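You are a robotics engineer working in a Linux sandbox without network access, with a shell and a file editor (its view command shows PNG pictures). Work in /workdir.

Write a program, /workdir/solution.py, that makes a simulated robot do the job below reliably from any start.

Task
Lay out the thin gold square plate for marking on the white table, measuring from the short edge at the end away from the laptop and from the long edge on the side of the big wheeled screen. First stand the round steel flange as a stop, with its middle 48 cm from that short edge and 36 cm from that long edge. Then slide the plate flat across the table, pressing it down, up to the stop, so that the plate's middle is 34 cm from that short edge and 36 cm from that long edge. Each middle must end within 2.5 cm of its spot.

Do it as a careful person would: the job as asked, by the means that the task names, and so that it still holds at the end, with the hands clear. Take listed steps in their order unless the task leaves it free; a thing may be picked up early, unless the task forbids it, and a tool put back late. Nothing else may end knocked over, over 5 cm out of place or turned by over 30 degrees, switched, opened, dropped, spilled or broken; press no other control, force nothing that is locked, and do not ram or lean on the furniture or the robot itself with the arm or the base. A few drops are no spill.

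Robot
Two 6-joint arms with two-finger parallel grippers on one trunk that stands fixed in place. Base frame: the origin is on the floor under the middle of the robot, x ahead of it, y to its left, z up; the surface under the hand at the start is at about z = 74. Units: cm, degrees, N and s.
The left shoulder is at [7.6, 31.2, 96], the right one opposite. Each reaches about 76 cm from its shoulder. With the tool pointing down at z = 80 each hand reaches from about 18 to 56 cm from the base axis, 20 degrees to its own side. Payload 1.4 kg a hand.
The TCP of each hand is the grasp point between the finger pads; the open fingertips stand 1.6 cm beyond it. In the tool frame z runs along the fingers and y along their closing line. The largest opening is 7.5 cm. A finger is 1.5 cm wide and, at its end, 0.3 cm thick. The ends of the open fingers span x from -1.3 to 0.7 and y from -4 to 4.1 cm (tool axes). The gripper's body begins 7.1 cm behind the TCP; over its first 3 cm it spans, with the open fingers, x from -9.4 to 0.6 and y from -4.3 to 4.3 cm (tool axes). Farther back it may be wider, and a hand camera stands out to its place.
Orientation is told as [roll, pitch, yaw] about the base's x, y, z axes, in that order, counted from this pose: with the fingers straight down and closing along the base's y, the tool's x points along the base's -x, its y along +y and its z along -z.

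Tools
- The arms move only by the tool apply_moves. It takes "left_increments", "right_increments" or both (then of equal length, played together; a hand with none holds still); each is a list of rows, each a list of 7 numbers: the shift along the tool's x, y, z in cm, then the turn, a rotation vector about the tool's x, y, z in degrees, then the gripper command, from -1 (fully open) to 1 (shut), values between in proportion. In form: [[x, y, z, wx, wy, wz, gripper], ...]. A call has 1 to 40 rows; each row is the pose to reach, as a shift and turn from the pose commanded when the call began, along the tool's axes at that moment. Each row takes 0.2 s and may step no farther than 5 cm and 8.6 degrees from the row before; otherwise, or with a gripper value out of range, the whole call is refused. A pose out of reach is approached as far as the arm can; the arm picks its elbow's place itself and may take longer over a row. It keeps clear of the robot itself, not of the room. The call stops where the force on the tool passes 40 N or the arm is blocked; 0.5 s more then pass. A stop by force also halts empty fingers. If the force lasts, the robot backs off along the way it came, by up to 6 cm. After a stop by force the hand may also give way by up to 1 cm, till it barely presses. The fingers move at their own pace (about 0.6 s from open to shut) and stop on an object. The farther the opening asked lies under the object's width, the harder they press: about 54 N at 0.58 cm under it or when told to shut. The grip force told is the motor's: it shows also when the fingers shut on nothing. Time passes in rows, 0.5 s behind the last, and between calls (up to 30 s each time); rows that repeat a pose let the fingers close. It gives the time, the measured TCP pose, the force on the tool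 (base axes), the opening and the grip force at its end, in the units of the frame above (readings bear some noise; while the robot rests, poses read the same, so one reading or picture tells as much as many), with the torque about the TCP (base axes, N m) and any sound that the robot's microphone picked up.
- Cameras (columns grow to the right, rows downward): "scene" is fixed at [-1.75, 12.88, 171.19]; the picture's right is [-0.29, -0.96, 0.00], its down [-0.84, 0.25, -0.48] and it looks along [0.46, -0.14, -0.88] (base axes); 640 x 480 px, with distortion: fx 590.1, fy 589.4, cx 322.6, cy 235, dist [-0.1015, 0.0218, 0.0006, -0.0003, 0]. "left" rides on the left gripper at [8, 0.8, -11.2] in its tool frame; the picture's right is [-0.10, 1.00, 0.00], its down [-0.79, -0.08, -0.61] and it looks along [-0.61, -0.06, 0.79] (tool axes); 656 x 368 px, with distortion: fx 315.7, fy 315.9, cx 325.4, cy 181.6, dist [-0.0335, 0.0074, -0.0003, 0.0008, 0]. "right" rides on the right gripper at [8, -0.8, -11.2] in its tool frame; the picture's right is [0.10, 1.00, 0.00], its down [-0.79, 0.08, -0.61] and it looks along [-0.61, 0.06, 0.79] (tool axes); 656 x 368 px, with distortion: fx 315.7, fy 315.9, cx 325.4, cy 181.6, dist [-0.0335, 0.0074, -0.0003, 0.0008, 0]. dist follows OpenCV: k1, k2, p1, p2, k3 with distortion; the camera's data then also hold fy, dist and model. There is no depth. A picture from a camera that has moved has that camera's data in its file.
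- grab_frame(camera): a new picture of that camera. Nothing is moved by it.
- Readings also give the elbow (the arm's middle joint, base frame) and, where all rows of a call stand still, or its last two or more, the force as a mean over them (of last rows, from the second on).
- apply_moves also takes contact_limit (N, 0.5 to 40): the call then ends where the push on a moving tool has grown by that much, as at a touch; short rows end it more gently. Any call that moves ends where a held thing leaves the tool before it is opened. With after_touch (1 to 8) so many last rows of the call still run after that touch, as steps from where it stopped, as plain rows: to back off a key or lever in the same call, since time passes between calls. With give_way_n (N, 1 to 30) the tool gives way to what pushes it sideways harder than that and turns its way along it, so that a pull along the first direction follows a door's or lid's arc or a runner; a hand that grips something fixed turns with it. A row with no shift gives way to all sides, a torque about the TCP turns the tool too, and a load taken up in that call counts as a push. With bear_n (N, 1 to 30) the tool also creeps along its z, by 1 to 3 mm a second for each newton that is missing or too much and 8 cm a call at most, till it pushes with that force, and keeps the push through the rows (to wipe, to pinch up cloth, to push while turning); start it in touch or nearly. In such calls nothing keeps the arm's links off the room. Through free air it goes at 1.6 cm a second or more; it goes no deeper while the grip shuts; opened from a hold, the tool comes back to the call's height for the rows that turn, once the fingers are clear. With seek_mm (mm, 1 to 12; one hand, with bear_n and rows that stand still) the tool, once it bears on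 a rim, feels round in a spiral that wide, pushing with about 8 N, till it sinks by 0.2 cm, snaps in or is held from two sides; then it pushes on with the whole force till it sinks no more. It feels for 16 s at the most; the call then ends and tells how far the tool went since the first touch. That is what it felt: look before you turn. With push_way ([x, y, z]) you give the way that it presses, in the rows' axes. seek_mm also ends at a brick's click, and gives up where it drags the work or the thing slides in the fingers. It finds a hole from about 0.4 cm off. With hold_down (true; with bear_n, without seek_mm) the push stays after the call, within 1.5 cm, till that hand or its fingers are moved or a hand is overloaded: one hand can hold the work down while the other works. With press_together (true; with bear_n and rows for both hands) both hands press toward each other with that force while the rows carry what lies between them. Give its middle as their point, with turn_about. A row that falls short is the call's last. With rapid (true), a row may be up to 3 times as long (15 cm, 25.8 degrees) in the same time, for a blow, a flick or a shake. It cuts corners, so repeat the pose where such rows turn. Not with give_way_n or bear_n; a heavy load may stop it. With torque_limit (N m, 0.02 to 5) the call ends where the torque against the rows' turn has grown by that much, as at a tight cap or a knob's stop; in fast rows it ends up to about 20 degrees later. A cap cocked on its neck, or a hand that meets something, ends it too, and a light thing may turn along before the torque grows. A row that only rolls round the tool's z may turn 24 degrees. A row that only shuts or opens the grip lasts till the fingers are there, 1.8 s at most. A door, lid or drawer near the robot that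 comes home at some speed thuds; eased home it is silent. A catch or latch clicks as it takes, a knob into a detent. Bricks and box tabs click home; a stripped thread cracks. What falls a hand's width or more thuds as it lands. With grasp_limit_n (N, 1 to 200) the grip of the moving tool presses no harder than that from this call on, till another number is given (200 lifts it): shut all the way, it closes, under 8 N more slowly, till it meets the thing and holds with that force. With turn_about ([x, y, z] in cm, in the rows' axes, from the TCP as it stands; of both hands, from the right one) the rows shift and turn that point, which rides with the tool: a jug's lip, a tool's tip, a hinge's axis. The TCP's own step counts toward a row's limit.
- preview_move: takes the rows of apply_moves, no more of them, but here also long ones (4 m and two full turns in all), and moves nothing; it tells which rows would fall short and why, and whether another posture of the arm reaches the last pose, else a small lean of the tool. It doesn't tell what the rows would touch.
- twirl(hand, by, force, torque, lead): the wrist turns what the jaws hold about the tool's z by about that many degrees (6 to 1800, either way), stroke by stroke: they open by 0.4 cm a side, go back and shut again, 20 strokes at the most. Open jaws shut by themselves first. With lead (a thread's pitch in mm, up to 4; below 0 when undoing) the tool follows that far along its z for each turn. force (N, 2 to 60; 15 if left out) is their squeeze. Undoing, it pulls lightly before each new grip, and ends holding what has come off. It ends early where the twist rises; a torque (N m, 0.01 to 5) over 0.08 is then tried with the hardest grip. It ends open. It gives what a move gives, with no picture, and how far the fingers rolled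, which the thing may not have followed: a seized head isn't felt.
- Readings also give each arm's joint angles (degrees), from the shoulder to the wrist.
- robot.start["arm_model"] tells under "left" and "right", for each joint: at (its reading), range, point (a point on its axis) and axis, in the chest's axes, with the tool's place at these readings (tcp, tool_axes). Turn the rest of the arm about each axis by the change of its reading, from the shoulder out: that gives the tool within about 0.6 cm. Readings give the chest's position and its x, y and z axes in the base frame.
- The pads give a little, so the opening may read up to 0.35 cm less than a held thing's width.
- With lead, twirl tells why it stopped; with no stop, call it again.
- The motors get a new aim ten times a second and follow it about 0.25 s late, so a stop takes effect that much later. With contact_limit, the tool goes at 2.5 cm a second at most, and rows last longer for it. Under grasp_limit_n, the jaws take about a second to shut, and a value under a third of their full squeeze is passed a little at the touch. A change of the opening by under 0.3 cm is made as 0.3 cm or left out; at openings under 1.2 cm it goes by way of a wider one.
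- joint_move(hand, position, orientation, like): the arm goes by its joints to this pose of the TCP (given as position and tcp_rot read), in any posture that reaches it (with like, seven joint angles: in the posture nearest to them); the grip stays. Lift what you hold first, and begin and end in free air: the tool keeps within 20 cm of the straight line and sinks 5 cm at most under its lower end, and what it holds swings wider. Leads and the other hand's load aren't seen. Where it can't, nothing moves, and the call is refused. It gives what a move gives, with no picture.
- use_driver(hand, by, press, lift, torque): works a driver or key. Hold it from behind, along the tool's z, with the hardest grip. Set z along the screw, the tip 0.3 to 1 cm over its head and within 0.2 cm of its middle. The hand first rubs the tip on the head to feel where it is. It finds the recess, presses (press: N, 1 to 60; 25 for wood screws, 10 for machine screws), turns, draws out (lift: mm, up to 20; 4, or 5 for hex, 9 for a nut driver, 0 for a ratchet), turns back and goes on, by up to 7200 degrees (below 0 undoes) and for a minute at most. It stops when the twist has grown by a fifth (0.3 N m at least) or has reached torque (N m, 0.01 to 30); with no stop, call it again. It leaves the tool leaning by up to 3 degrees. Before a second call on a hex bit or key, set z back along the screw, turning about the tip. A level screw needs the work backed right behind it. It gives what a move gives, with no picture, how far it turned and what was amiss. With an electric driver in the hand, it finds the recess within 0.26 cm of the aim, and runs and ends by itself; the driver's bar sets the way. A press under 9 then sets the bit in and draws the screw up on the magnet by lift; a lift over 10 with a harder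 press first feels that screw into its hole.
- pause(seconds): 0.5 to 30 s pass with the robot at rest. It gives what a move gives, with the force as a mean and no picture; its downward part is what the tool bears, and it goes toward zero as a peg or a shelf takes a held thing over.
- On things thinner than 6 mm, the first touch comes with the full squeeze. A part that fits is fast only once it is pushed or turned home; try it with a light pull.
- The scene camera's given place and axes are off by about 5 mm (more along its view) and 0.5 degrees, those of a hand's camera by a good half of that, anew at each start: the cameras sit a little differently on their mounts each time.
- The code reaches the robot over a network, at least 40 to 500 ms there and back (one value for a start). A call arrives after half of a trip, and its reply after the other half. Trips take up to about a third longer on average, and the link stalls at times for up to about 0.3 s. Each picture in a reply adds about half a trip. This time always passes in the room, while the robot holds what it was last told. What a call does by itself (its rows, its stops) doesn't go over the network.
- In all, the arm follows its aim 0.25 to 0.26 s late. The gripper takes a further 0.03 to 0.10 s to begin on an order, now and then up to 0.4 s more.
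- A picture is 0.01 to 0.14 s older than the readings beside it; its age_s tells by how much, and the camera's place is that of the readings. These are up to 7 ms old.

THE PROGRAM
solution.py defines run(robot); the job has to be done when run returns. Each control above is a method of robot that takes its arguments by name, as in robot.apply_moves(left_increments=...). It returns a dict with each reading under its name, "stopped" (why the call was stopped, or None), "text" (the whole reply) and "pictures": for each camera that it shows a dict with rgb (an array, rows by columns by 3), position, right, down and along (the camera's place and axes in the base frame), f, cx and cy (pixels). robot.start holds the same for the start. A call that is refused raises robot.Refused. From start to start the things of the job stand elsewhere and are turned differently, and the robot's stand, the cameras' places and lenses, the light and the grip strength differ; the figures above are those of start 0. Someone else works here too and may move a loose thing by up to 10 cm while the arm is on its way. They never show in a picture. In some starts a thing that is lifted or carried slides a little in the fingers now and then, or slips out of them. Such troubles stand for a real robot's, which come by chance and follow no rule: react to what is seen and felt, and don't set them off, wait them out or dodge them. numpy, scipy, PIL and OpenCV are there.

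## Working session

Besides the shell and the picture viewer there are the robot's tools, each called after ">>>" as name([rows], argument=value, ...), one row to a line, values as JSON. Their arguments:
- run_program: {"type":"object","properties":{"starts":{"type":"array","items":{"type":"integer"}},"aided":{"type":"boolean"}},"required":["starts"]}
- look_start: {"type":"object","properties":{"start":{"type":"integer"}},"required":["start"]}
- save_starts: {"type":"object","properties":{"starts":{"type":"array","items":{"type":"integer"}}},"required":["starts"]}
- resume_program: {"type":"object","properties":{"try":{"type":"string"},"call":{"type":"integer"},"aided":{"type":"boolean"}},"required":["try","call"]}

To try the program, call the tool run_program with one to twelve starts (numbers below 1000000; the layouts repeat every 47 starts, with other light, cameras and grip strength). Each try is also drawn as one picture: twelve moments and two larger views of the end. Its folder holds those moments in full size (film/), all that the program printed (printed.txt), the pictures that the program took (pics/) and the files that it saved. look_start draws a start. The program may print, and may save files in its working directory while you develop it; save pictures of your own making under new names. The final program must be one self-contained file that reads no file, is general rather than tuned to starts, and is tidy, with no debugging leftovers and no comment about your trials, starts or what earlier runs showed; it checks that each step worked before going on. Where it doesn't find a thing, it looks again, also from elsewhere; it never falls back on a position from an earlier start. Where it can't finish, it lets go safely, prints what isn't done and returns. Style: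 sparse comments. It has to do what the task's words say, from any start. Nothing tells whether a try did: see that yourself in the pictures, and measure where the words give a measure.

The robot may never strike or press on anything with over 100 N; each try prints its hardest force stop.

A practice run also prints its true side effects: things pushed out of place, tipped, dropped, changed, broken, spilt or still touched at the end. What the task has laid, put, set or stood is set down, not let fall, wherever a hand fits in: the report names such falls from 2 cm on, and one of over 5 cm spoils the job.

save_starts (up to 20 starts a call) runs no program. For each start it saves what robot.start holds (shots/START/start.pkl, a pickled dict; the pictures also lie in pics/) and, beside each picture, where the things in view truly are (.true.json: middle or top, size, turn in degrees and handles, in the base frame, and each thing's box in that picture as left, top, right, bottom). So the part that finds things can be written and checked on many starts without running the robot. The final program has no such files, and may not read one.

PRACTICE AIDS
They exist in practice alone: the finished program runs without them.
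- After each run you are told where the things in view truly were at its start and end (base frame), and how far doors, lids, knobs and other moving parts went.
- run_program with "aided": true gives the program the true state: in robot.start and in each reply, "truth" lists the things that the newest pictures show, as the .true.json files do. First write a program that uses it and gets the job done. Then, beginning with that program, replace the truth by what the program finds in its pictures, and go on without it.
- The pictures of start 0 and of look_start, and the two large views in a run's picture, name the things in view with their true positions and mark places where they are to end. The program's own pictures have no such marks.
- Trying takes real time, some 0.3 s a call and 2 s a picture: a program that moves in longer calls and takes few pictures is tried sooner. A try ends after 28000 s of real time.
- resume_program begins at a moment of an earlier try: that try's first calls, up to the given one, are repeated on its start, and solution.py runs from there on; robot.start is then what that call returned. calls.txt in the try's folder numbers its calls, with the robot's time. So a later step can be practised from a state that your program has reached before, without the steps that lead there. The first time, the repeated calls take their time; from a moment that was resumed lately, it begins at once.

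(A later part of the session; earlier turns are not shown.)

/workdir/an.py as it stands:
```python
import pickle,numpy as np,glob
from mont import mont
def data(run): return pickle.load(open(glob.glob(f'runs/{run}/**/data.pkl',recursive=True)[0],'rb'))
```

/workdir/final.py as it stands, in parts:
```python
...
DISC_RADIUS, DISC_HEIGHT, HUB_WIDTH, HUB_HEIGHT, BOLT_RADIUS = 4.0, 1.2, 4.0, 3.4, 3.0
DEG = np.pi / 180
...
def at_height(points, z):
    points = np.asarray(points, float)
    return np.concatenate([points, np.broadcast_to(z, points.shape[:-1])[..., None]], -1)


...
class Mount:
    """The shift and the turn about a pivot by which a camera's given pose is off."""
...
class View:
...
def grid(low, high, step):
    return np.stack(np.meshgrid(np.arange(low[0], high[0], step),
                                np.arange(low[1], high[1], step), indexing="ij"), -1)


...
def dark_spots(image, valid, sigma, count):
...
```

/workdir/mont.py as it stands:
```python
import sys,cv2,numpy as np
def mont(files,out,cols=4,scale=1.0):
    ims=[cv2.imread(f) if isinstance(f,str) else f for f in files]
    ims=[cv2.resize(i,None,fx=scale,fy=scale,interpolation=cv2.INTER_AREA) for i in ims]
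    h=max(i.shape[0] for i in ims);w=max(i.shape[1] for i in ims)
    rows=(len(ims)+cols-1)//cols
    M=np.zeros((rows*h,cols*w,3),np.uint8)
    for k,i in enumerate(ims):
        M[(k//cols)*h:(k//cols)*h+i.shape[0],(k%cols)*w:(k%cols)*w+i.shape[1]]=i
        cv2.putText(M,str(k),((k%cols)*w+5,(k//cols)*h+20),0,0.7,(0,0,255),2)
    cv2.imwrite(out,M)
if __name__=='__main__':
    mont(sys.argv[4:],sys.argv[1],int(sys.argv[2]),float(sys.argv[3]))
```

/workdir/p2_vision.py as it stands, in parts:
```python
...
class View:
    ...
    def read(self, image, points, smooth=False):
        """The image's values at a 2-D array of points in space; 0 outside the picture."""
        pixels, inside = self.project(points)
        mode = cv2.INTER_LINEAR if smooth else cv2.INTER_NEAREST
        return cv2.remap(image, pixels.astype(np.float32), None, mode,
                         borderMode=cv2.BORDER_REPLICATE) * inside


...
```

```bash
cd /workdir && sed -n 340,580p final.py
```

```text
    def fit(self, views, spread, sides, gates=(1.0, 0.35, 0.12, 0.0)):
        """Adjust the state, each entry as far as its spread suggests, and the free mounts."""
        spread = np.array(spread, float)
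        free = spread > 0
        prior = self.state[free]
        mounts = list({id(v.mount): v.mount for v in views if v.mount.free}.values())
        scale = np.concatenate([spread[free]] + [m.spread for m in mounts])

        def misses(x, matches):
            values = x * scale
            self.state[free] = prior + values[:len(prior)]
            for mount, error in zip(mounts, values[len(prior):].reshape(-1, 6)):
                mount.error = error
            parts = [x]
            for view, soft, rays, which in matches:
                miss = (self._lines(view)[which] * rays).sum(1) * view.focal[0]
                if view.marks is not None:
                    miss = np.r_[miss, self._mark_misses(view)]
                parts.append(np.sign(miss) * np.sqrt(np.log1p((miss / soft) ** 2)) * min(soft, 2.0))
            return np.concatenate(parts)

        x = np.concatenate([np.zeros(len(prior))] + [m.error for m in mounts]) / scale
        for share in gates:
            matches = []
            for view in views:
                gate = max(2.5, share * (60 if view.mount.spread[3] > DEG else 14))
                rays, which = [np.zeros((0, 3))], []
                for k, points in self.match(view, gate, sides).items():
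                    rays.append(points[::max(4, len(points) // 25)])
                    which += [k] * len(rays[-1])
                matches.append((view, max(1.0, gate / 4), np.concatenate(rays), np.array(which, int)))
            x = least_squares(misses, x, args=(matches,), method="lm", ftol=1e-4, max_nfev=40 * len(x)).x
            misses(x, matches)

    def seen(self, views):
        """How many centimetres of each outline edge are in view, in the view that shows most."""
        lengths = np.zeros(8)
        for view in views:
            starts, spans, _ = self._outline(view.pose()[0])
            for k, rays in self.match(view, 2.0, range(8)).items():
                along = view.land(rays, starts[k, 2]) @ spans[k, :2] / norm(spans[k])
                lengths[k] = max(lengths[k], len(np.unique(np.round(along))))
        return lengths

    def sees_plate(self, views):
        lengths = self.seen(views)
        return min(lengths[4] + lengths[6], lengths[5] + lengths[7]) >= 6

    def place_plate(self, views):
        """Take the plate's rough pose from the first view that shows enough of it."""
        for view in views:
            pose, outline = guess_plate(view, self.z)
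            if outline > 20:
                self.plate[:] = [*pose[:2], self.plate[2] + wrap(pose[2] - self.plate[2], np.pi / 2)]
                return True
        return False

    def place_flange(self, views, near=None, radius=16.0):
        found = [(view, guess_flange(view, self.z, near, radius)) for view in views]
        found = [(view, centre) for view, centre in found if centre is not None]
        for view, centre in found[1:]:
            if norm(centre - found[0][1]) > 8:
                view.marks = None
        if found:
            self.flange[:] = found[0][1]
        return bool(found)

    def place_tab(self, views):
        patch = grid([-2, PLATE_HALF + 0.8], [2.1, PLATE_HALF + 1.9], 0.5)
        scores = np.zeros(4)
        for view, k in product(views, range(4)):
            frame = self.plate + [0, 0, k * np.pi / 2]
            middle, left, right = (
                view.read(view.kind, at_height(to_world(frame, patch + shift), self.z + height))
                for shift, height in (([0, 0], TAB_HEIGHT), ([-7.5, 0.5], 0), ([7.5, 0.5], 0)))
            flanks = (np.mean(left == WHITE) + np.mean(right == WHITE)) / 2
            scores[k] += np.mean(middle == DARK) * (0.1 + flanks ** 2) - np.mean(middle == WHITE)
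        self.plate[2] = wrap(self.plate[2] + np.argmax(scores) * np.pi / 2)

    def place_table(self, views):
        """Lay the top's rectangle over as much white and as little floor as it can cover."""
        middle, half = np.array([50.0, 0.0]), 180
        cells = at_height(grid(middle - half, middle + half + 0.5, 1.0), self.z)
        evidence = np.zeros(cells.shape[:2], np.float32)
        for view in views:
            way = cells - view.pose()[0]
            steep = np.linalg.norm(way[..., :2], axis=-1) < -1.5 * way[..., 2]
            weights = view.top.astype(np.float32) - 6 * opened(view.kind == FLOOR, 5).astype(np.float32)
            evidence += view.read(weights, cells) * steep
        length, width, most = int(TABLE_LENGTH), int(TABLE_WIDTH), -np.inf
        for yaw in np.arange(0, 180, 0.5) * DEG:
            turn = spin(yaw)[::-1, ::-1]
            turned = cv2.warpAffine(evidence, np.c_[turn, half - turn @ [half, half]], evidence.shape,
                                    flags=cv2.INTER_LINEAR | cv2.WARP_INVERSE_MAP)
            cover = cv2.boxFilter(turned, -1, (width, length), anchor=(0, 0), normalize=False,
                                  borderType=cv2.BORDER_CONSTANT)
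            if cover.max() > most:
                most = cover.max()
                corner = np.array(np.unravel_index(cover.argmax(), cover.shape)) - half - 0.5
                self.table[:] = [*(middle + spin(yaw) @ corner), yaw]
        # The laptop's end is the one out of reach; looking toward it, the screen is on the right.
        other = np.r_[to_world(self.table, [TABLE_LENGTH, TABLE_WIDTH]), self.table[2] - np.pi]
        if norm(to_world(other, PLATE_SPOT)) < norm(to_world(self.table, PLATE_SPOT)):
            self.table[:] = other

    def survey(self, views):
        """Measure the table and the plate afresh; tell whether the views were enough for it."""
        self.state[3] = 74.0
        for view in views:
            view.mount.error, view.marks = np.zeros(6), None
        if not self.place_plate(views):
            return False
        self.fit(views, [0, 0, 0, 0, 3, 3, 0.2, 0, 0], sides=PLATE_SIDES)
        self.place_table(views)
        found = self.place_flange(views)
        self.fit(views, [3, 3, 0.1, 0.8, 3, 3, 0.2, 5, 5], sides=TABLE_SIDES + PLATE_SIDES,
                 gates=(0.7, 0.3, 0.12, 0.0, 0.0))
        self.place_tab(views)
        lengths = self.seen(views)
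        return found and lengths[0] >= 12 and max(lengths[1], lengths[3]) >= 20 and self.sees_plate(views)

    def find_plate(self, views, expected=None):
        if expected is not None:
            self.plate[:] = expected
        if not self.place_plate(views) and expected is None:
            return False
        self.fit(views, [0, 0, 0, 0, 3, 3, 0.2, 0, 0], sides=TABLE_SIDES + PLATE_SIDES)
        return self.sees_plate(views)

    def find_flange(self, views):
        before = self.flange.copy()
        if not (self.place_flange(views, before) or self.place_flange(views)):
            return False
        self.fit(views, [0] * 7 + [5, 5], sides=TABLE_SIDES)
        # A small shift that only a hand's camera shows is that hand's own error.
        if views[0].marks is None and norm(self.flange - before) < 3.5:
            self.flange[:] = before
            self.fit(views, [0] * 7 + [0.15, 0.15], sides=TABLE_SIDES)
        return True

    def find_both(self, views):
        if not self.find_plate(views):
            return False
        self.place_tab(views)
        return self.find_flange(views)




# ---------------------------------------------------------------- moving

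DOWN = np.diag([-1.0, 1.0, -1.0])
HAND_CORNERS = np.array([[9.5, 0.0, -12.0], [0.0, 4.5, 0.0], [0.0, -4.5, 0.0]])
FINGERTIPS = np.array([0.5, 0.0, 1.6])
JOINT_STIFFNESS = np.array([8000, 8000, 8000, 1000, 1000, 1000])
JOINT_FRICTION = np.array([0.2, 0.5, 0.25, 0.1, 0.1, 0.2]) * DEG
BODY_FRONT, BODY_TOP = 19.0, 87.0
OPEN, AJAR, SHUT = -1.0, -0.62, 1.0


def attitude(heading, lean):
    """Fingers side by side, pointing down and by the lean toward the heading."""
    return rotation(heading * UP) @ rotation([0, -lean, 0]) @ DOWN


class Chain:
    def __init__(self, model, chest):
        self.used = [i for i, (low, high) in enumerate(model["range"]) if high > low]
        self.rest = np.radians(model["at"])[self.used]
        self.low, self.high = (np.radians(model["range"])[self.used] + [3 * DEG, -3 * DEG]).T
        self.points = np.array(model["point"])[self.used] + chest
        self.axes = np.array(model["axis"])[self.used]
        self.tcp = np.array(model["tcp"]) + chest
        self.tool = np.array(model["tool_axes"]).T
        upper, fore = np.diff(self.points[1:4], axis=0)
        straight_elbow = self.rest[2] - np.arccos(upper @ fore / norm(upper) / norm(fore))
        self.low[2] = straight_elbow + 11 * DEG

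    def forward(self, joints):
        """The tool's position and axes, and the Jacobian."""
        turn, shift, points, axes = np.eye(3), np.zeros(3), [], []
        for point, axis, angle in zip(self.points, self.axes, joints - self.rest):
            points.append(turn @ point + shift)
            axes.append(turn @ axis)
            turn = turn @ rotation(axis * angle)
            shift = points[-1] - turn @ point
        position = turn @ self.tcp + shift
        return position, turn @ self.tool, np.c_[np.cross(axes, position - points), axes].T

    def inverse(self, position, tool):
        """The joint angles that come nearest to a pose, and by how much they miss it."""
        weights = np.repeat([1.0, 100.0], 3)

        def miss(joints):
            at, axes, _ = self.forward(joints)
            return np.r_[at - position, rotvec(axes @ tool.T)] * weights

        best = least_squares(miss, np.clip(self.rest, self.low + 0.1, self.high - 0.1),
                             lambda joints: self.forward(joints)[2] * weights[:, None],
                             bounds=(self.low, self.high), ftol=1e-4, xtol=1e-4)
        return best.x, norm(best.fun)


class Arm:
    """Poses are in the scene camera's frame; the mount's error tells how far the readings are off."""

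    def __init__(self, robot, name):
        self.robot, self.name, self.reply = robot, name, robot.start
        self.chain = Chain(robot.start["arm_model"][name], np.array(robot.start["chest position"]))
        self.shoulder = self.chain.points[0, :2]
        self.command, self.aim = self.reading(), self.joints
        self.error, self.trim, self.grip = np.zeros(6), np.zeros(3), OPEN

    def reading(self):
        turn = Rotation.from_euler("xyz", self.reply[self.name + "_tcp_rot"], degrees=True)
        return np.array(self.reply[self.name + "_position"], float), turn.as_matrix() @ DOWN

    @property
    def position(self):
        return self.reading()[0] + self.error[:3]

    @property
    def tool(self):
        return rotation(self.error[3:]) @ self.reading()[1]

    @property
    def joints(self):
        return np.radians(self.reply[self.name + "_joint angles"])[self.chain.used]

    @property
    def gap(self):
        return self.reply[self.name + "_finger_gap"]

    def exerted(self):
        """The force at the fingers that best explains how far the joints are wound up."""
        root = np.sqrt(JOINT_STIFFNESS)
        levers = self.chain.forward(self.joints)[2][:3] / root
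        return np.linalg.lstsq(levers.T, (self.aim - self.joints) * root, rcond=None)[0]

    def view(self):
        picture = self.robot.grab_frame(camera=self.name)["pictures"][self.name]
```

```bash
cd /workdir && cat p9_dev.py lg.sh sm.py ev.py; ls runs | tail -20; ls runs/016_start4 | head
```

```text
# ---- dev wrapper
import pickle, time, traceback
_run = run
LOG, SNAP, TRUE = [], [], {}
np.set_printoptions(suppress=True, precision=2, linewidth=220)
def say(*a): print(*a, file=open('log.txt', 'a'))
def _truth(r):
    TRUE.update({t['name']: t for t in r.get('truth', [])})
    return ' '.join(f"{n[6]}{np.round(TRUE[n]['centre'],1)}{TRUE[n]['yaw']:.0f}/{TRUE[n]['tilt']:.0f}" for n in ('steel flange', 'build plate') if n in TRUE)
_go, _grip, _look, _init, _fit = Arm.go, Arm.set_grip, Job.look, View.__init__, World.fit
def go(s, p, R, pace=2.5, push=(0, 0, 0)):
    o = _go(s, p, R, pace, push); r = s.reply
    LOG.append((s.name, p, R, push, s.command, s.error, {k: v for k, v in r.items() if k != 'pictures'}))
    say(f"t{r['time']:.0f}", s.name[0], np.round(p, 1), f"h{bearing(R[:,1])/DEG-90:.0f} l{np.arccos(-R[2,2])/DEG:.0f}", np.round(push).astype(int), 'err', (s.position - p).round(1), (rotvec(s.tool @ R.T) / DEG).round().astype(int),
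        'F', np.round(r[s.name + '_wrist_force']).astype(int), 'gap', s.gap, _truth(r), r['stopped'] or '', *[l[:170] for l in r['text'].split('\n') if 'reach' in l or 'sound' in l])
    return o
def grip(s, g):
    _grip(s, g); say('   grip', g, s.gap, s.position.round(1), _truth(s.reply))
def init(s, pic, m): _init(s, pic, m); s.pic = pic
def _wrap(name):
    f = getattr(World, name)
    def g(s, views, *a):
        before = s.state.copy(); errs = [(v.mount.pivot, v.mount.error.copy(), v.mount.free) for v in views]; t = time.process_time()
        o = f(s, views, *a)
        SNAP.append((name, [v.pic for v in views], errs, before, a, s.state.copy(), dict(TRUE)))
        say(f'  #{len(SNAP)-1}', name, o, 'F', to_frame(s.table, s.flange), 'P', to_frame(s.table, s.plate[:2]), round(wrap(s.plate[2] - s.table[2]) / DEG, 1),
            *[''.join(str(min(9, int(x / 2.2))) for x in s.seen([v])) + f':{0 if v.marks is None else len(v.marks)}' for v in views],
            *([(views[1].mount.error / [1, 1, 1, DEG, DEG, DEG]).round(1)] if len(views) == 2 else []), *([s.state[:4]] if name == 'survey' else []), f'{time.process_time()-t:.1f}s')
        return o
    setattr(World, name, g)
for n in ('survey', 'find_plate', 'find_flange'): _wrap(n)
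Arm.go, Arm.set_grip, View.__init__ = go, grip, init
def run(robot):
    _truth(robot.start)
    try: _run(robot)
    finally: pickle.dump((LOG, SNAP, {k: v for k, v in robot.start.items() if k != 'pictures'}), open('data.pkl', 'wb'))
#!/bin/bash
# compact log
sed -E 's/ +/ /g; s/\[ /[/g; s/ \]/]/g; s/\[0 0 0\] err/err/; s/gap 7\.[45][0-9]? //' runs/$1/log.txt | grep -v -E '^t[0-9]+ [lr] \[(23 55 100|38 -36 99)\]' | python3 -c "
import sys,re
last={}
for l in sys.stdin:
    for m in re.findall(r' [fp]\[[^\]]*\]\S*',l):
        if last.get(m[1])==m: l=l.replace(m,'')
        last[m[1]]=m
    print(l.rstrip())"
from final import *
from an import data
import sys,glob,re
for d in sorted(sum((glob.glob(f'runs/{a}_*') for a in sys.argv[1:]),[])):
    o=[];prev='';L=open(d+'/log.txt').read().split('\n')
    for l in L:
        m=re.match(r'\s+#\d+ (\w+) (\w+) F \[(.*?)\] P \[(.*?)\] (\S+)',l)
        if m:
            F=np.array(m[3].split(),float);P=np.array(m[4].split(),float);three=len(re.findall(r'\d{8}:',l))==3
            if m[2]!='True': o.append('!'+m[1][-5:]+'3'*three)
            elif m[1]=='find_flange' and three: o.append('F(%.1f,%.1f)'%tuple(F-[48,36]))
            elif m[1]=='find_plate' and not three: o.append(('' if '-13' in prev else '>')+'%.1f'%P[0]+('/%.0f'%float(m[5]) if abs(float(m[5]))>2 else ''))
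        else:
            if 'left the tool' in l: o.append('slip')
            elif 'stopped' in l: o.append('STOP')
            if 'reach' in l: o.append('REACH')
            if 'sound' in l: o.append('SOUND')
            if 'grip 1.0' in l: o.append('g'+prev.split()[1]+('' if abs(float(l.split()[2])-3.85)<.2 else l.split()[2]))
        prev=l
    print(d[5:],*o)
from final import *
from an import data
import sys,glob
np.set_printoptions(suppress=True,precision=1,linewidth=200)
E=[]
for d in sorted(sum((glob.glob(f'runs/{a}_*') for a in sys.argv[1:]),[])):
    LOG,SNAP,st=data(d[5:]);T={}
    for r in [st]+[l[-1] for l in LOG]: T.update({t['name']:t for t in r.get('truth',[])})
    if 'window table' not in T: print(d,'no table truth');continue
    tb=T['window table'];a=(tb['yaw']+180)*DEG;tf=np.r_[np.array(tb['top'][:2])-spin(a)@[78,40],a]
    f=to_frame(tf,T['steel flange']['centre'][:2]);p=to_frame(tf,T['build plate']['centre'][:2]);ph=wrap((T['build plate']['yaw']-tb['yaw'])*DEG,np.pi)
    s=SNAP[-1][5];e=f-to_frame(s[:3],s[7:]);E.append(e)
    hi=max(t['foot_top_z'][0] for l in LOG for t in l[-1]['truth'] if t['name']=='steel flange')-tb['top'][2]
    print(d[5:],'F',f-[48,36],'P',p-[34,36],'gap %.1f'%((f-p)@unit(ph)-14),'ang',round(ph/DEG),'vis',e,'lift %.1f'%hi,'maxF',round(max(norm(l[-1][l[0]+'_wrist_force']) for l in LOG)))
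print(np.mean(E,0).round(2),np.std(E,0).round(2))
013_start29
013_start34
013_start36
013_start39
013_start44
013_start6
014_start29
015_start29
016_start1
016_start11
016_start12
016_start13
016_start14
016_start15
016_start3
016_start4
016_start5
016_start7
016_start8
016_start9
calls.txt
data.pkl
film
film.png
log.txt
pics
printed.txt
solution.py
```

```bash
cd /workdir && ./lg.sh 016_start4 | head -50; echo ....; ./lg.sh 016_start4 | tail -70 | head -50; ls runs/016_start4/pics | head -20
```

```text
 #0 survey True F [30.75 61.26] P [17.76 34.39] 0.1 99099894:7 49000683:0 90099935:6 [21.4 -47.57 0.19 73.86] 0.8s
t15 r [37.5 15.2 81.9] h55 l32 err [0. 0.1 0.1] [0 0 0] F [-6 -10 0] f[39.2 18.2 75.3]103/0 p[31.6 -9.5 74.4]-169/0
 #1 find_flange True F [30.73 61.25] P [17.76 34.39] 0.1 99099994:5 00090000:0 [0. -0.2 -0.5 -4.6 1.5 -1.1] 0.1s
t17 r [40. 18.8 79.4] h55 l35 err [-0.1 -0.2 0.] [-1 0 0] F [-4 -6 1] gap 6.09
t19 r [40. 18.8 76.6] h55 l35 [0 0 -2] err [-0.4 -0.3 0.3] [-1 1 0] F [-2 -3 5] gap 6.09
 grip 1.0 5.81 [39.6 18.5 76.9] f[39.3 18.2 75.3]103/0
t22 r [39.6 18.5 76.6] h55 l34 [0 0 -1] err [0. 0. 0.4] [0 0 0] F [-2 -2 3] gap 5.81
t23 r [39.6 18.5 77.] h56 l34 err [0. 0.3 0.4] [0 -1 0] F [0 1 0] gap 3.84 f[40. 18. 75.4]101/1 stopped in row 3 (right hand): the held thing left the tool; the commanded pose is now the measured one
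 grip -0.62 6.05 [39.6 18.9 77.4] f[40. 18. 75.3]101/0
t26 r [39.6 18.9 81.9] h56 l35 err [-0. -0.1 -0.6] [-1 0 0] F [0 -1 -2] gap 6.05
 #2 find_plate True F [30.73 61.25] P [17.76 34.39] 0.0 99099884:0 49000683:0 90099944:0 0.1s
 #3 find_flange True F [31.45 60.87] P [17.76 34.39] 0.0 99099884:7 49000683:0 90099944:6 0.2s
t38 r [38.2 15. 81.9] h54 l32 err [0. 0. 0.1] [0 0 0] F [0 -1 0]
 #4 find_flange True F [31.51 60.86] P [17.76 34.39] 0.0 99099985:6 00090000:0 [0. -0.2 -0.5 -4.6 1.6 -1.1] 0.1s
t40 r [40.8 18.6 79.4] h54 l35 err [-0. -0.2 0.1] [0 0 0] F [-5 -7 2] gap 6.09
t42 r [40.8 18.6 76.6] h54 l35 [0 0 -2] err [-0.4 -0.3 0.3] [-1 1 0] F [0 2 5] gap 6.09
 grip 1.0 5.81 [40.4 18.3 76.9]
t45 r [40.4 18.3 76.6] h55 l34 [0 0 -1] err [0. 0. 0.4] [0 0 0] F [2 4 4] gap 5.81
t47 r [40.4 18.3 77.] h55 l34 err [-0. 0.5 0.6] [1 -1 1] F [0 1 -1] gap 3.84 f[40.7 17.8 75.4]100/1 stopped in row 3 (right hand): the held thing left the tool; the commanded pose is now the measured one
 grip -0.62 6.05 [40.4 18.8 77.6] f[40.7 17.8 75.3]100/0
t50 r [40.4 18.8 81.9] h55 l35 err [0. -0.2 -0.7] [0 0 0] F [2 5 -3] gap 6.05
 #5 find_plate True F [31.51 60.86] P [17.76 34.39] 0.0 99099984:0 49000683:0 90099945:0 0.1s
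 #6 find_flange True F [32.08 60.53] P [17.76 34.39] 0.0 99099984:7 49000683:0 90099945:6 0.1s
t61 r [38.8 14.8 81.9] h54 l32 err [-0.1 -0.1 0.1] [0 0 0] F [-2 -5 0]
 #7 find_flange True F [32.14 60.51] P [17.76 34.39] 0.0 99099885:6 00090000:0 [0. -0.2 -0.5 -4.5 1.6 -1.1] 0.1s
t63 r [41.5 18.3 79.4] h54 l35 err [-0.1 -0.2 0.] [0 0 0] F [-5 -7 0] gap 6.05
t66 r [41.5 18.3 76.6] h54 l35 [0 0 -2] err [-0.4 -0.3 0.3] [-1 1 0] F [-3 -6 6] gap 6.05
 grip 1.0 5.81 [41.1 18.1 76.9]
t68 r [41.1 18.1 76.6] h54 l34 [0 0 -1] err [0. 0.1 0.4] [0 0 0] F [0 2 5] gap 5.81
t70 r [41.2 18.1 77.] h54 l34 err [0. 0.4 0.6] [0 -1 0] F [0 -1 0] gap 3.84 f[41.4 17.5 75.4]100/1 stopped in row 3 (right hand): the held thing left the tool; the commanded pose is now the measured one
 grip -0.62 6.05 [41.2 18.5 77.5] f[41.5 17.5 75.3]100/0
t73 r [41.2 18.5 81.9] h54 l35 err [-0.1 -0.1 -0.6] [0 0 0] F [-5 -7 -1] gap 6.05
 #8 find_plate True F [32.14 60.51] P [17.76 34.39] 0.0 99099884:0 49000683:0 90099944:0 0.1s
 #9 find_flange True F [32.79 60.12] P [17.76 34.39] 0.0 99099884:7 39000683:0 90099944:6 0.2s
t84 r [39.6 14.6 81.9] h53 l32 err [0. 0.1 0.2] [0 0 0] F [-4 -6 -1]
 #10 find_flange True F [32.78 60.13] P [17.76 34.39] 0.0 99099984:5 00090000:0 [0. -0.2 -0.5 -4.5 1.6 -1.1] 0.1s
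t86 r [42.2 18.1 79.4] h53 l35 err [-0. -0.2 0.] [0 0 0] F [-4 -6 2] gap 6.09
t89 r [42.2 18.1 76.6] h53 l35 [0 0 -2] err [-0.3 -0.3 0.3] [-1 1 0] F [-3 -3 5] gap 6.09
 grip 1.0 5.81 [41.9 17.8 76.9]
t92 r [41.9 17.8 76.6] h53 l34 [0 0 -1] err [0. -0. 0.4] [0 0 0] F [-5 -6 5] gap 5.81 f[41.5 17.5 75.4]100/0
t93 r [41.9 17.8 77.] h53 l34 err [-0. 0.4 0.5] [1 0 0] F [0 0 0] gap 3.84 f[42.1 17.2 75.4]99/1 stopped in row 3 (right hand): the held thing left the tool; the commanded pose is now the measured one
 grip -0.62 6.05 [41.9 18.2 77.5] f[42.1 17.2 75.3]99/0
t96 r [41.9 18.2 81.9] h54 l35 err [-0.1 -0.2 -0.7] [0 0 0] F [-1 -2 -2] gap 6.05
 #11 find_plate True F [32.78 60.13] P [17.76 34.39] -0.0 99099885:0 49000683:0 90099945:0 0.1s
 #12 find_flange True F [33.39 59.63] P [17.76 34.39] -0.0 99099885:7 49000683:0 90099945:6 0.2s
t107 r [40.2 14.2 81.9] h52 l32 err [-0.1 0. 0.1] [0 0 0] F [-7 -9 0]
 #13 find_flange True F [33.37 59.66] P [17.76 34.39] -0.0 99099983:6 00090000:0 [0. -0.2 -0.5 -4.4 1.6 -1.1] 0.1s
t109 r [42.9 17.7 79.4] h52 l35 err [-0.1 -0.2 0.1] [0 0 0] F [-5 -6 2] gap 6.09
t112 r [42.9 17.7 76.6] h52 l35 [0 0 -2] err [-0.4 -0.3 0.3] [0 1 0] F [-8 -11 6] gap 6.09
 grip 1.0 5.81 [42.5 17.5 76.9] f[42.1 17.2 75.3]98/0
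....
t469 r [43.7 13.1 81.9] h49 l32 err [-0.1 0. 0.] [0 0 0] F [-8 -9 1]
 #61 find_flange True F [36.77 57.63] P [17.76 34.39] 0.0 99099862:6 00090000:0 [0. -0.2 -0.4 -4.2 1.8 -1.1] 0.1s
t471 r [46.6 16.4 79.4] h49 l35 err [-0.1 -0.2 0.1] [0 0 0] F [-6 -7 1] gap 6.05
t473 r [46.6 16.4 76.6] h49 l35 [0 0 -2] err [-0.4 -0.3 0.3] [0 1 0] F [-6 -6 6] gap 6.05
 grip 1.0 5.81 [46.3 16.1 76.9]
t476 r [46.3 16.1 76.6] h49 l34 [0 0 -1] err [-0. 0. 0.4] [0 0 0] F [-4 -3 3] gap 5.81
t478 r [46.2 16.1 77.] h49 l34 err [-0. 0.3 0.5] [0 0 0] F [2 3 0] gap 3.84 f[46.5 15.6 75.4]94/1 stopped in row 3 (right hand): the held thing left the tool; the commanded pose is now the measured one
 grip -0.62 6.05 [46.2 16.4 77.5] f[46.5 15.6 75.3]94/0
t481 r [46.2 16.4 81.9] h50 l34 err [-0.1 0. -0.5] [0 0 0] F [-4 -5 -2] gap 6.05
 #62 find_plate True F [36.77 57.63] P [17.77 34.39] -0.0 99099884:0 49000683:0 90099944:0 0.1s
 #63 find_flange True F [37.29 57.2] P [17.77 34.39] -0.0 99099884:7 49000683:0 90099944:6 0.1s
t492 r [44.3 12.8 81.9] h48 l32 err [0. 0.2 0.3] [0 0 0] F [1 -1 2]
 #64 find_flange True F [37.31 57.2] P [17.77 34.39] -0.0 99099862:6 00090000:0 [0. -0.2 -0.4 -4.1 1.8 -1.1] 0.1s
t494 r [47.2 16.1 79.4] h48 l35 err [0.1 0.1 0.3] [0 0 0] F [0 0 1] gap 6.05
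t496 r [47.2 16.1 76.6] h48 l35 [0 0 -2] err [-0.3 -0.3 0.4] [-1 1 0] F [2 2 4] gap 6.05
 grip 1.0 5.81 [46.9 15.9 77.]
t499 r [46.9 15.9 76.6] h48 l34 [0 0 -1] err [-0. 0. 0.5] [0 0 0] F [-8 -6 4] gap 5.81
t500 r [46.9 15.9 77.] h48 l34 err [-0.2 0.5 0.6] [0 0 1] F [-2 -1 0] gap 3.84 f[46.8 15.3 75.4]94/1 stopped in row 3 (right hand): the held thing left the tool; the commanded pose is now the measured one
 grip -0.62 6.05 [46.7 16.4 77.6] f[46.9 15.3 75.3]94/0
t504 r [46.7 16.4 81.9] h49 l34 err [-0. -0.2 -0.7] [0 0 0] F [-1 0 -2] gap 6.05
 #65 find_plate True F [37.31 57.2] P [17.76 34.38] -0.0 89099984:0 49000683:0 90099944:0 0.1s
 #66 find_flange True F [37.62 56.9] P [17.76 34.38] -0.0 89099984:7 49000683:0 90099944:6 0.1s
t514 r [44.6 12.6 81.9] h48 l32 err [0. 0. 0.1] [1 0 0] F [-1 -2 0]
 #67 find_flange True F [37.64 56.9] P [17.76 34.38] -0.0 99099862:6 00090000:0 [0. -0.2 -0.4 -4.1 1.9 -1.1] 0.1s
t516 r [47.6 15.8 79.4] h48 l35 err [-0. -0.1 0.1] [0 0 0] F [-10 -10 1] gap 6.09
t519 r [47.6 15.8 76.6] h48 l35 [0 0 -2] err [-0.4 -0.2 0.4] [0 1 0] F [-2 -2 4] gap 6.09
 grip 1.0 5.81 [47.3 15.6 76.9]
t522 r [47.3 15.6 76.6] h48 l34 [0 0 -1] err [-0. 0. 0.4] [0 0 0] F [-2 -2 4] gap 5.81
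t523 r [47.3 15.6 77.] h48 l34 err [0.1 -0. 0.2] [0 0 0] F [-1 -2 1] gap 5.81 f[46.9 15.3 75.4]94/0
 grip -1.0 7.51 [47.4 15.6 77.1] f[46.9 15.3 75.3]94/0
t526 r [47.4 15.6 81.9] h48 l34 err [0. -0.1 -0.5] [0 0 0] F [0 1 -2]
 #68 find_plate True F [37.64 56.9] P [17.77 34.39] -0.1 99099884:0 49000683:0 90099944:0 0.1s
 #69 find_flange True F [37.64 56.9] P [17.77 34.39] -0.1 99099884:7 49000683:0 90099944:6 0.2s
t536 r [44.7 12.6 81.9] h48 l32 err [-0. -0. 0.1] [1 0 0] F [-4 -3 1]
 #70 find_flange True F [37.65 56.91] P [17.77 34.39] -0.1 99099862:6 00090000:5 [0.6 -1.1 -1. -2. 2.1 -1.6] 0.1s
t538 r [47.6 15.8 79.4] h48 l35 err [0.1 -0. 0.2] [0 0 0] F [-5 -5 1] gap 6.09
t541 r [47.6 15.8 76.6] h48 l35 [0 0 -2] err [-0.5 -0.6 -0.1] [-1 1 0] F [-6 -8 6] gap 6.09
 grip 1.0 3.84 [47.2 15.4 76.5] f[47. 15.3 75.3]94/0
t546 r [47.2 15.4 78.3] h48 l35 [0 0 5] err [-0.1 -0.3 -1.2] [-1 1 0] F [6 7 -8] gap 3.84 f[46.7 15. 75.5]94/0
t551 r [61.3 -3.1 78.3] h26 l35 [0 0 5] err [0.1 -0.2 0.6] [1 0 0] F [-6 -3 -5] gap 3.84 f[60.8 -2.7 77.6]72/2
t552 r [61.3 -3.1 76.5] h26 l35 [0 0 5] err [0.1 -0.1 0.2] [0 0 0] F [-10 -4 -2] gap 3.84 f[60.7 -2.7 75.4]72/2
t555 r [61.4 -3.2 76.6] h26 l35 [0 0 -1] err [-0.1 -0.1 -0.1] [0 0 0] F [-5 -2 1] gap 3.84 f[60.7 -2.7 75.4]72/1
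t556 r [61.3 -3.2 76.4] h26 l35 err [0.1 -0. 0.1] [0 0 0] F [0 1 0] gap 3.84
 grip -0.62 6.05 [61.4 -3.2 76.5] f[60.7 -2.7 75.3]72/0
t559 r [61.4 -3.2 81.9] h26 l35 err [-0.1 -0.1 -0.9] [0 1 0] F [1 0 -2] gap 6.05
 #71 find_plate True F [37.65 56.91] P [17.76 34.39] 0.1 99099894:0 49000683:0 90099944:0 0.1s
 #72 find_flange True F [47.59 36.38] P [17.76 34.39] 0.1 99099894:7 49000683:0 90099944:0 0.4s
t568 r [32.2 -10.4 79.9] h30 l15 err [-0.5 -0.3 -0.2] [0 1 0] F [-4 -5 2]
 #73 find_plate True F [47.59 36.38] P [17.75 34.39] -0.0 99099744:0 09068504:0 [0.2 -0.7 -0.2 -1.5 2.1 -1.7] 0.1s
 #74 find_flange True F [47.6 36.38] P [17.75 34.39] -0.0 99099744:7 0.0s
000_left.json
000_left.png
000_right.json
000_right.png
000_scene.json
000_scene.png
004_scene.json
004_scene.png
005_left.json
005_left.png
006_right.json
006_right.png
009_scene.json
009_scene.png
010_right.json
010_right.png
022_scene.json
022_scene.png
023_left.json
023_left.pngTraceback (most recent call last):
  File "<string>", line 8, in <module>
    print(l.rstrip())
    ~~~~~^^^^^^^^^^^^
BrokenPipeError: [Errno 32] Broken pipe
```

```bash
cd /workdir && ./lg.sh 016_start15 | tail -42
```

```text
t20 l [45.2 32.1 78.9] h3 l40 [0 0 5] err [-0.4 -0. -0.6] [0 1 0] F [0 0 -9] gap 3.88 f[44.7 31.7 76.8]104/1
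t26 l [64.9 7.1 78.9] h-21 l40 [0 0 5] err [-0.1 0. 0.] [0 0 1] F [-18 8 -4] gap 3.88 f[65. 7.6 77.2]80/1
t28 l [64.9 7.1 77.1] h-21 l40 [0 0 5] err [0.1 0.2 0.5] [0 0 1] F [-8 4 -1] gap 3.88 f[65.1 7.5 75.9]81/1
t30 l [65. 7.2 77.] h-21 l40 [0 0 -1] err [0.1 -0.1 0.5] [0 0 0] F [10 -4 2] gap 3.88 f[65.2 7.4 75.9]81/0
t32 l [65.1 7.1 77.4] h-21 l41 err [0. 0. 0.] [0 0 0] F [-3 2 3] gap 3.88
 grip -0.62 6.09 [65.1 7.2 77.5]
t36 l [65.1 7.2 82.3] h-21 l41 err [-0. 0.1 -0.6] [0 0 0] F [7 -2 -3] gap 6.09
 #2 find_plate True F [36.66 65.65] P [17.82 34.22] 0.0 99099995:0 95000382:0 89099995:0 0.1s
 #3 find_flange True F [48.56 36.3] P [17.82 34.22] 0.0 99099995:7 97000382:6 99099995:0 0.4s
t46 r [36.5 -3.5 80.3] h35 l15 err [-0.2 -0.2 -0.2] [0 0 0] F [1 0 1]
 #4 find_plate True F [48.56 36.3] P [17.78 34.28] 0.0 99095085:0 08098503:0 [0.1 0.8 -0.2 0.8 -1.1 -3.1] 0.1s
 #5 find_flange True F [48.56 36.29] P [17.78 34.28] 0.0 99095085:7 0.0s
t49 r [36.5 -3.5 76.3] h35 l15 err [0. 0.1 0.1] [0 0 0] F [0 0 1]
t50 r [36.5 -3.5 76.3] h35 l15 [0 0 -12] err [-0.3 -0.3 -0.4] [-1 1 0] F [0 0 10]
t54 r [41. -1.9 76.3] h35 l15 [4 2 -12] err [0.7 0.3 -0.5] [1 -1 0] F [-6 -3 10] p[41.6 -0.4 75.]-162/0
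 #6 find_plate True F [48.56 36.29] P [23.57 34.71] 0.2 99095285:0 09047503:0 [0. 1. -0.2 0.9 -1. -2.9] 0.1s
t57 r [46.2 0.1 76.3] h35 l15 [3 1 -12] err [-0.7 -0.3 -0.5] [-1 1 0] F [-9 -4 11] p[45.5 1. 75.]-163/0
 #7 find_plate True F [48.56 36.29] P [27.67 34.97] 0.0 99095175:0 09056503:0 [-0.1 1. -0.2 0.7 -1.2 -2.8] 0.1s
t60 r [50.6 1.8 76.3] h35 l20 [3 1 -12] err [-1. -0.6 -0.5] [-2 3 0] F [-13 -6 13] p[49.5 2.4 75.]-163/0
 #8 find_plate True F [48.56 36.29] P [31.98 35.1] 0.0 98095075:0 09046603:0 [0. 1. -0.2 0.7 -1.1 -2.9] 0.1s
t62 r [50.7 1.8 76.3] h35 l20 [4 2 -12] err [-0. 0.1 -0.4] [0 0 0] F [3 4 10] p[50.6 3.1 75.]-163/0
 #9 find_plate True F [48.56 36.29] P [33.18 35.41] 0.1 98095075:0 09097603:0 [0. 1. -0.1 0.8 -1. -2.8] 0.1s
t64 r [52. 2.2 76.3] h35 l25 [3 1 -12] err [-0.3 -0.3 -0.5] [-1 1 0] F [0 2 9] p[51.7 3.2 75.]-163/0
 #10 find_plate True F [48.56 36.29] P [34.28 35.2] -0.0 98092075:0 09095603:0 [0. 1.1 -0.1 1. -0.9 -2.7] 0.1s
t65 r [52. 2.1 76.3] h35 l25 [3 2 -12] err [-0.4 -0.1 -0.5] [-1 1 0] F [2 0 11]
 #11 find_plate True F [48.56 36.29] P [34.28 35.2] -0.0 98093075:0 09095603:0 [0.1 0.9 -0.1 0.9 -0.9 -2.8] 0.1s
t67 r [51.9 2.3 76.3] h35 l25 [3 2 -12] err [-0.4 -0.2 -0.5] [-1 1 0] F [-5 -4 10]
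 #12 find_plate True F [48.56 36.29] P [34.28 35.2] -0.0 98093075:0 09095603:0 [0.2 0.9 -0. 1. -0.9 -2.9] 0.1s
t68 r [51.9 2.3 76.3] h35 l25 [2 2 -12] err [-0.4 -0.2 -0.5] [-1 1 0] F [0 0 11]
 #13 find_plate True F [48.56 36.29] P [34.28 35.21] -0.0 98093075:0 09095603:0 [0.2 0.8 -0. 1. -0.9 -3.] 0.1s
t69 r [51.9 2.4 76.3] h35 l25 [2 2 -12] err [-0.3 -0.3 -0.5] [-1 1 0] F [-1 0 10]
 #14 find_plate True F [48.56 36.29] P [34.28 35.2] -0.0 98093075:0 09095603:0 [0.2 0.8 -0. 0.9 -0.9 -3.] 0.1s
t71 r [51.9 2.4 76.3] h35 l25 [2 2 -12] err [-0.3 -0.3 -0.5] [-1 1 0] F [-6 -3 10]
 #15 find_plate True F [48.56 36.29] P [34.28 35.21] -0.0 98093075:0 09095603:0 [0.2 0.8 -0. 1. -1. -3.] 0.1s
t72 r [51.9 2.4 76.3] h35 l25 [2 2 -12] err [-0.3 -0.3 -0.5] [-1 1 0] F [-2 -1 10]
 #16 find_plate True F [48.56 36.29] P [34.28 35.21] -0.0 98093075:0 09095603:0 [0.2 0.8 -0. 1. -0.9 -3.] 0.1s
t74 r [51.9 2.4 76.3] h35 l25 [2 2 -12] err [-0.3 -0.3 -0.5] [-1 1 0] F [2 2 11]
 #17 find_plate True F [48.56 36.29] P [34.28 35.21] -0.0 98093075:0 09095603:0 [0.2 0.9 -0. 1. -1. -3.] 0.1s
t76 r [51.5 2.1 75.8] h35 l24 err [-0. 0. 0.1] [0 0 0] F [-3 -1 2]
t78 r [51.5 2.1 82.3] h35 l24 err [-0.1 -0.1 -0.6] [0 0 0] F [-1 -1 -2]
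 #18 find_plate True F [48.56 36.29] P [34.3 35.15] -0.0 99096995:0 97005002:0 99090294:0 0.1s
 #19 find_flange True F [48.56 36.29] P [34.3 35.15] -0.0 99096995:7 97005002:6 89090295:0 0.2s
```

View /workdir/runs/016_start4/pics/010_right.png

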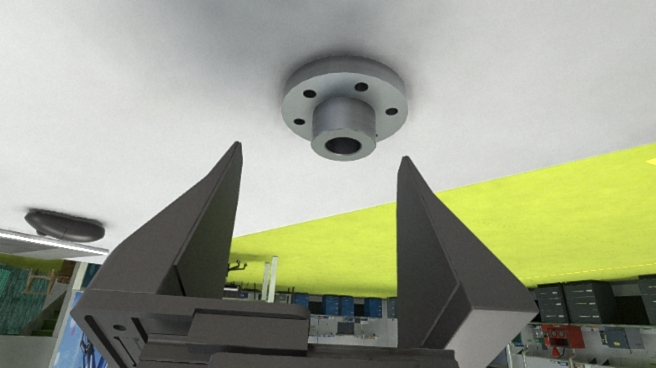

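```bash
cd /workdir && cat an.py; cat > x2.py <<'E'
import glob,re
# close-look flange marks in the hand view over all dev runs
for d in sorted(glob.glob('runs/01[0-6]_*')):
    o=[]
    try: L=open(d+'/log.txt').read().split('\n')
    except: continue
    for l in L:
        if 'find_flange' in l:
            m=re.findall(r'\d{8}:(\d+)',l)
            if len(m)==2: o.append('/'.join(m))
    print(d,*o)
E
python3 x2.py
```

```text
import pickle,numpy as np,glob
from mont import mont
def data(run): return pickle.load(open(glob.glob(f'runs/{run}/**/data.pkl',recursive=True)[0],'rb'))
runs/010_start0 0/7 0/6
runs/010_start10 0/6
runs/010_start21 0/6 0/7
runs/010_start78 6/7 7/7
runs/011_start0 0/7 0/7 0/7 0/7 0/7
runs/011_start10 0/6
runs/011_start2 0/5 0/7
runs/011_start21 0/5 0/6
runs/011_start22 7/7 0/6
runs/011_start36 0/6
runs/011_start39 0/6 0/6 0/6
runs/011_start44 6/6 0/6 0/7 0/6
runs/012_start0 0/7
runs/012_start10 0/6
runs/012_start2 0/5
runs/012_start39 0/6
runs/013_start10 0/7
runs/013_start29 0/6 0/6
runs/013_start34 0/6 7/6
runs/013_start36 0/6
runs/013_start39 0/6 0/6 0/6
runs/013_start44 6/6 0/6 0/6 0/6
runs/013_start6 7/5
runs/015_start29 0/6 0/6 0/7 0/6 0/6
runs/016_start1 0/7 0/6
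runs/016_start11 5/7
runs/016_start12 0/6
runs/016_start13 0/0 0/6 0/6 0/6
runs/016_start14 0/5 0/6 0/5
runs/016_start15 0/7
runs/016_start3 0/5
runs/016_start4 5/0 6/0 6/0 5/0 6/0 6/0 6/0 6/0 6/0 6/0 6/0 6/0 6/0 6/0 6/0 6/0 6/0 6/0 6/0 6/0 6/0 6/0 6/0 6/5
runs/016_start5 6/6
runs/016_start7 0/7 0/7 0/7
runs/016_start8 0/5
runs/016_start9 0/6 0/6
```

```bash
cd /workdir && cat > x3.py <<'E'
from final import *
from an import data
import sys
np.set_printoptions(suppress=True,precision=2,linewidth=200)
for run,i in (('016_start4',1),('016_start4',10),('016_start13',1)):
    LOG,SNAP,st=data(run)
    name,pics,errs,before,a,after,T=SNAP[i]
    v=View(pics[1],Mount(errs[1][0],0.7,3*DEG)); z=before[3]; near=before[7:]
    step=.125;low,high=near-16,near+16
    flat=v.read(v.grey,at_height(grid(low,high,step),z+DISC_HEIGHT),smooth=True)
    valid=cv2.erode((flat>0).astype(np.uint8),np.ones((7,7)))>0
    im=cv2.cvtColor(np.clip(flat*200,0,255).astype(np.uint8),cv2.COLOR_GRAY2BGR); im=cv2.resize(im,None,fx=2,fy=2)
    fl=np.log(flat+.15)
    for size,count,c in ((0.25,80,(0,0,255)),(0.58,12,(0,255,0))):
        p=dark_spots(fl,valid,size/step,count); print(run,size,(low+step*p-near).round(1).tolist())
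        for q in p: cv2.circle(im,(int(q[1]*2),int(q[0]*2)),int(size*30),c,1)
    cv2.imwrite(f'v/fl_{run}_{i}.png',im)
cv2.imwrite('v/fl.png',np.hstack([cv2.imread(f'v/fl_{r}.png')[:512,:512] for r in ('016_start4_1','016_start4_10','016_start13_1')]))
E
python3 x3.py
```

```text
016_start4 0.25 [[3.5, 2.5], [1.0, -0.0], [-3.1, 4.1], [-2.3, 0.8], [-1.8, 2.6], [10.7, 3.4], [1.3, 1.6], [-0.6, -2.4], [-3.2, -1.5], [3.0, 6.5], [-1.7, 12.0], [1.2, 7.6]]
016_start4 0.58 [[3.5, 2.6], [-3.2, 4.2], [0.8, 0.3], [-2.0, 1.0], [-0.7, -2.3], [-2.7, -1.8]]
016_start4 0.25 [[3.6, 2.2], [0.9, -0.1], [-2.8, 4.3], [-2.3, 0.9], [1.4, 1.5], [10.9, 3.0], [-4.2, 0.2], [1.6, 7.9], [-3.2, -1.5], [3.2, 6.3], [4.4, 5.1], [-1.6, 2.8]]
016_start4 0.58 [[3.7, 2.3], [-2.9, 4.4], [0.8, 0.2], [-1.9, 1.1], [-0.1, -2.3], [-2.7, -1.7]]
016_start13 0.25 [[1.6, -4.2], [1.3, 2.1], [-1.3, -2.6], [-1.5, 0.5], [5.0, -0.4], [2.9, 5.7], [4.7, -2.5], [-3.6, -1.9], [-0.6, -1.0]]
016_start13 0.58 [[1.6, -4.2], [1.3, 2.1], [-1.4, 0.4], [-1.2, -2.5], [-3.5, -1.9], [5.1, 6.4]]
```

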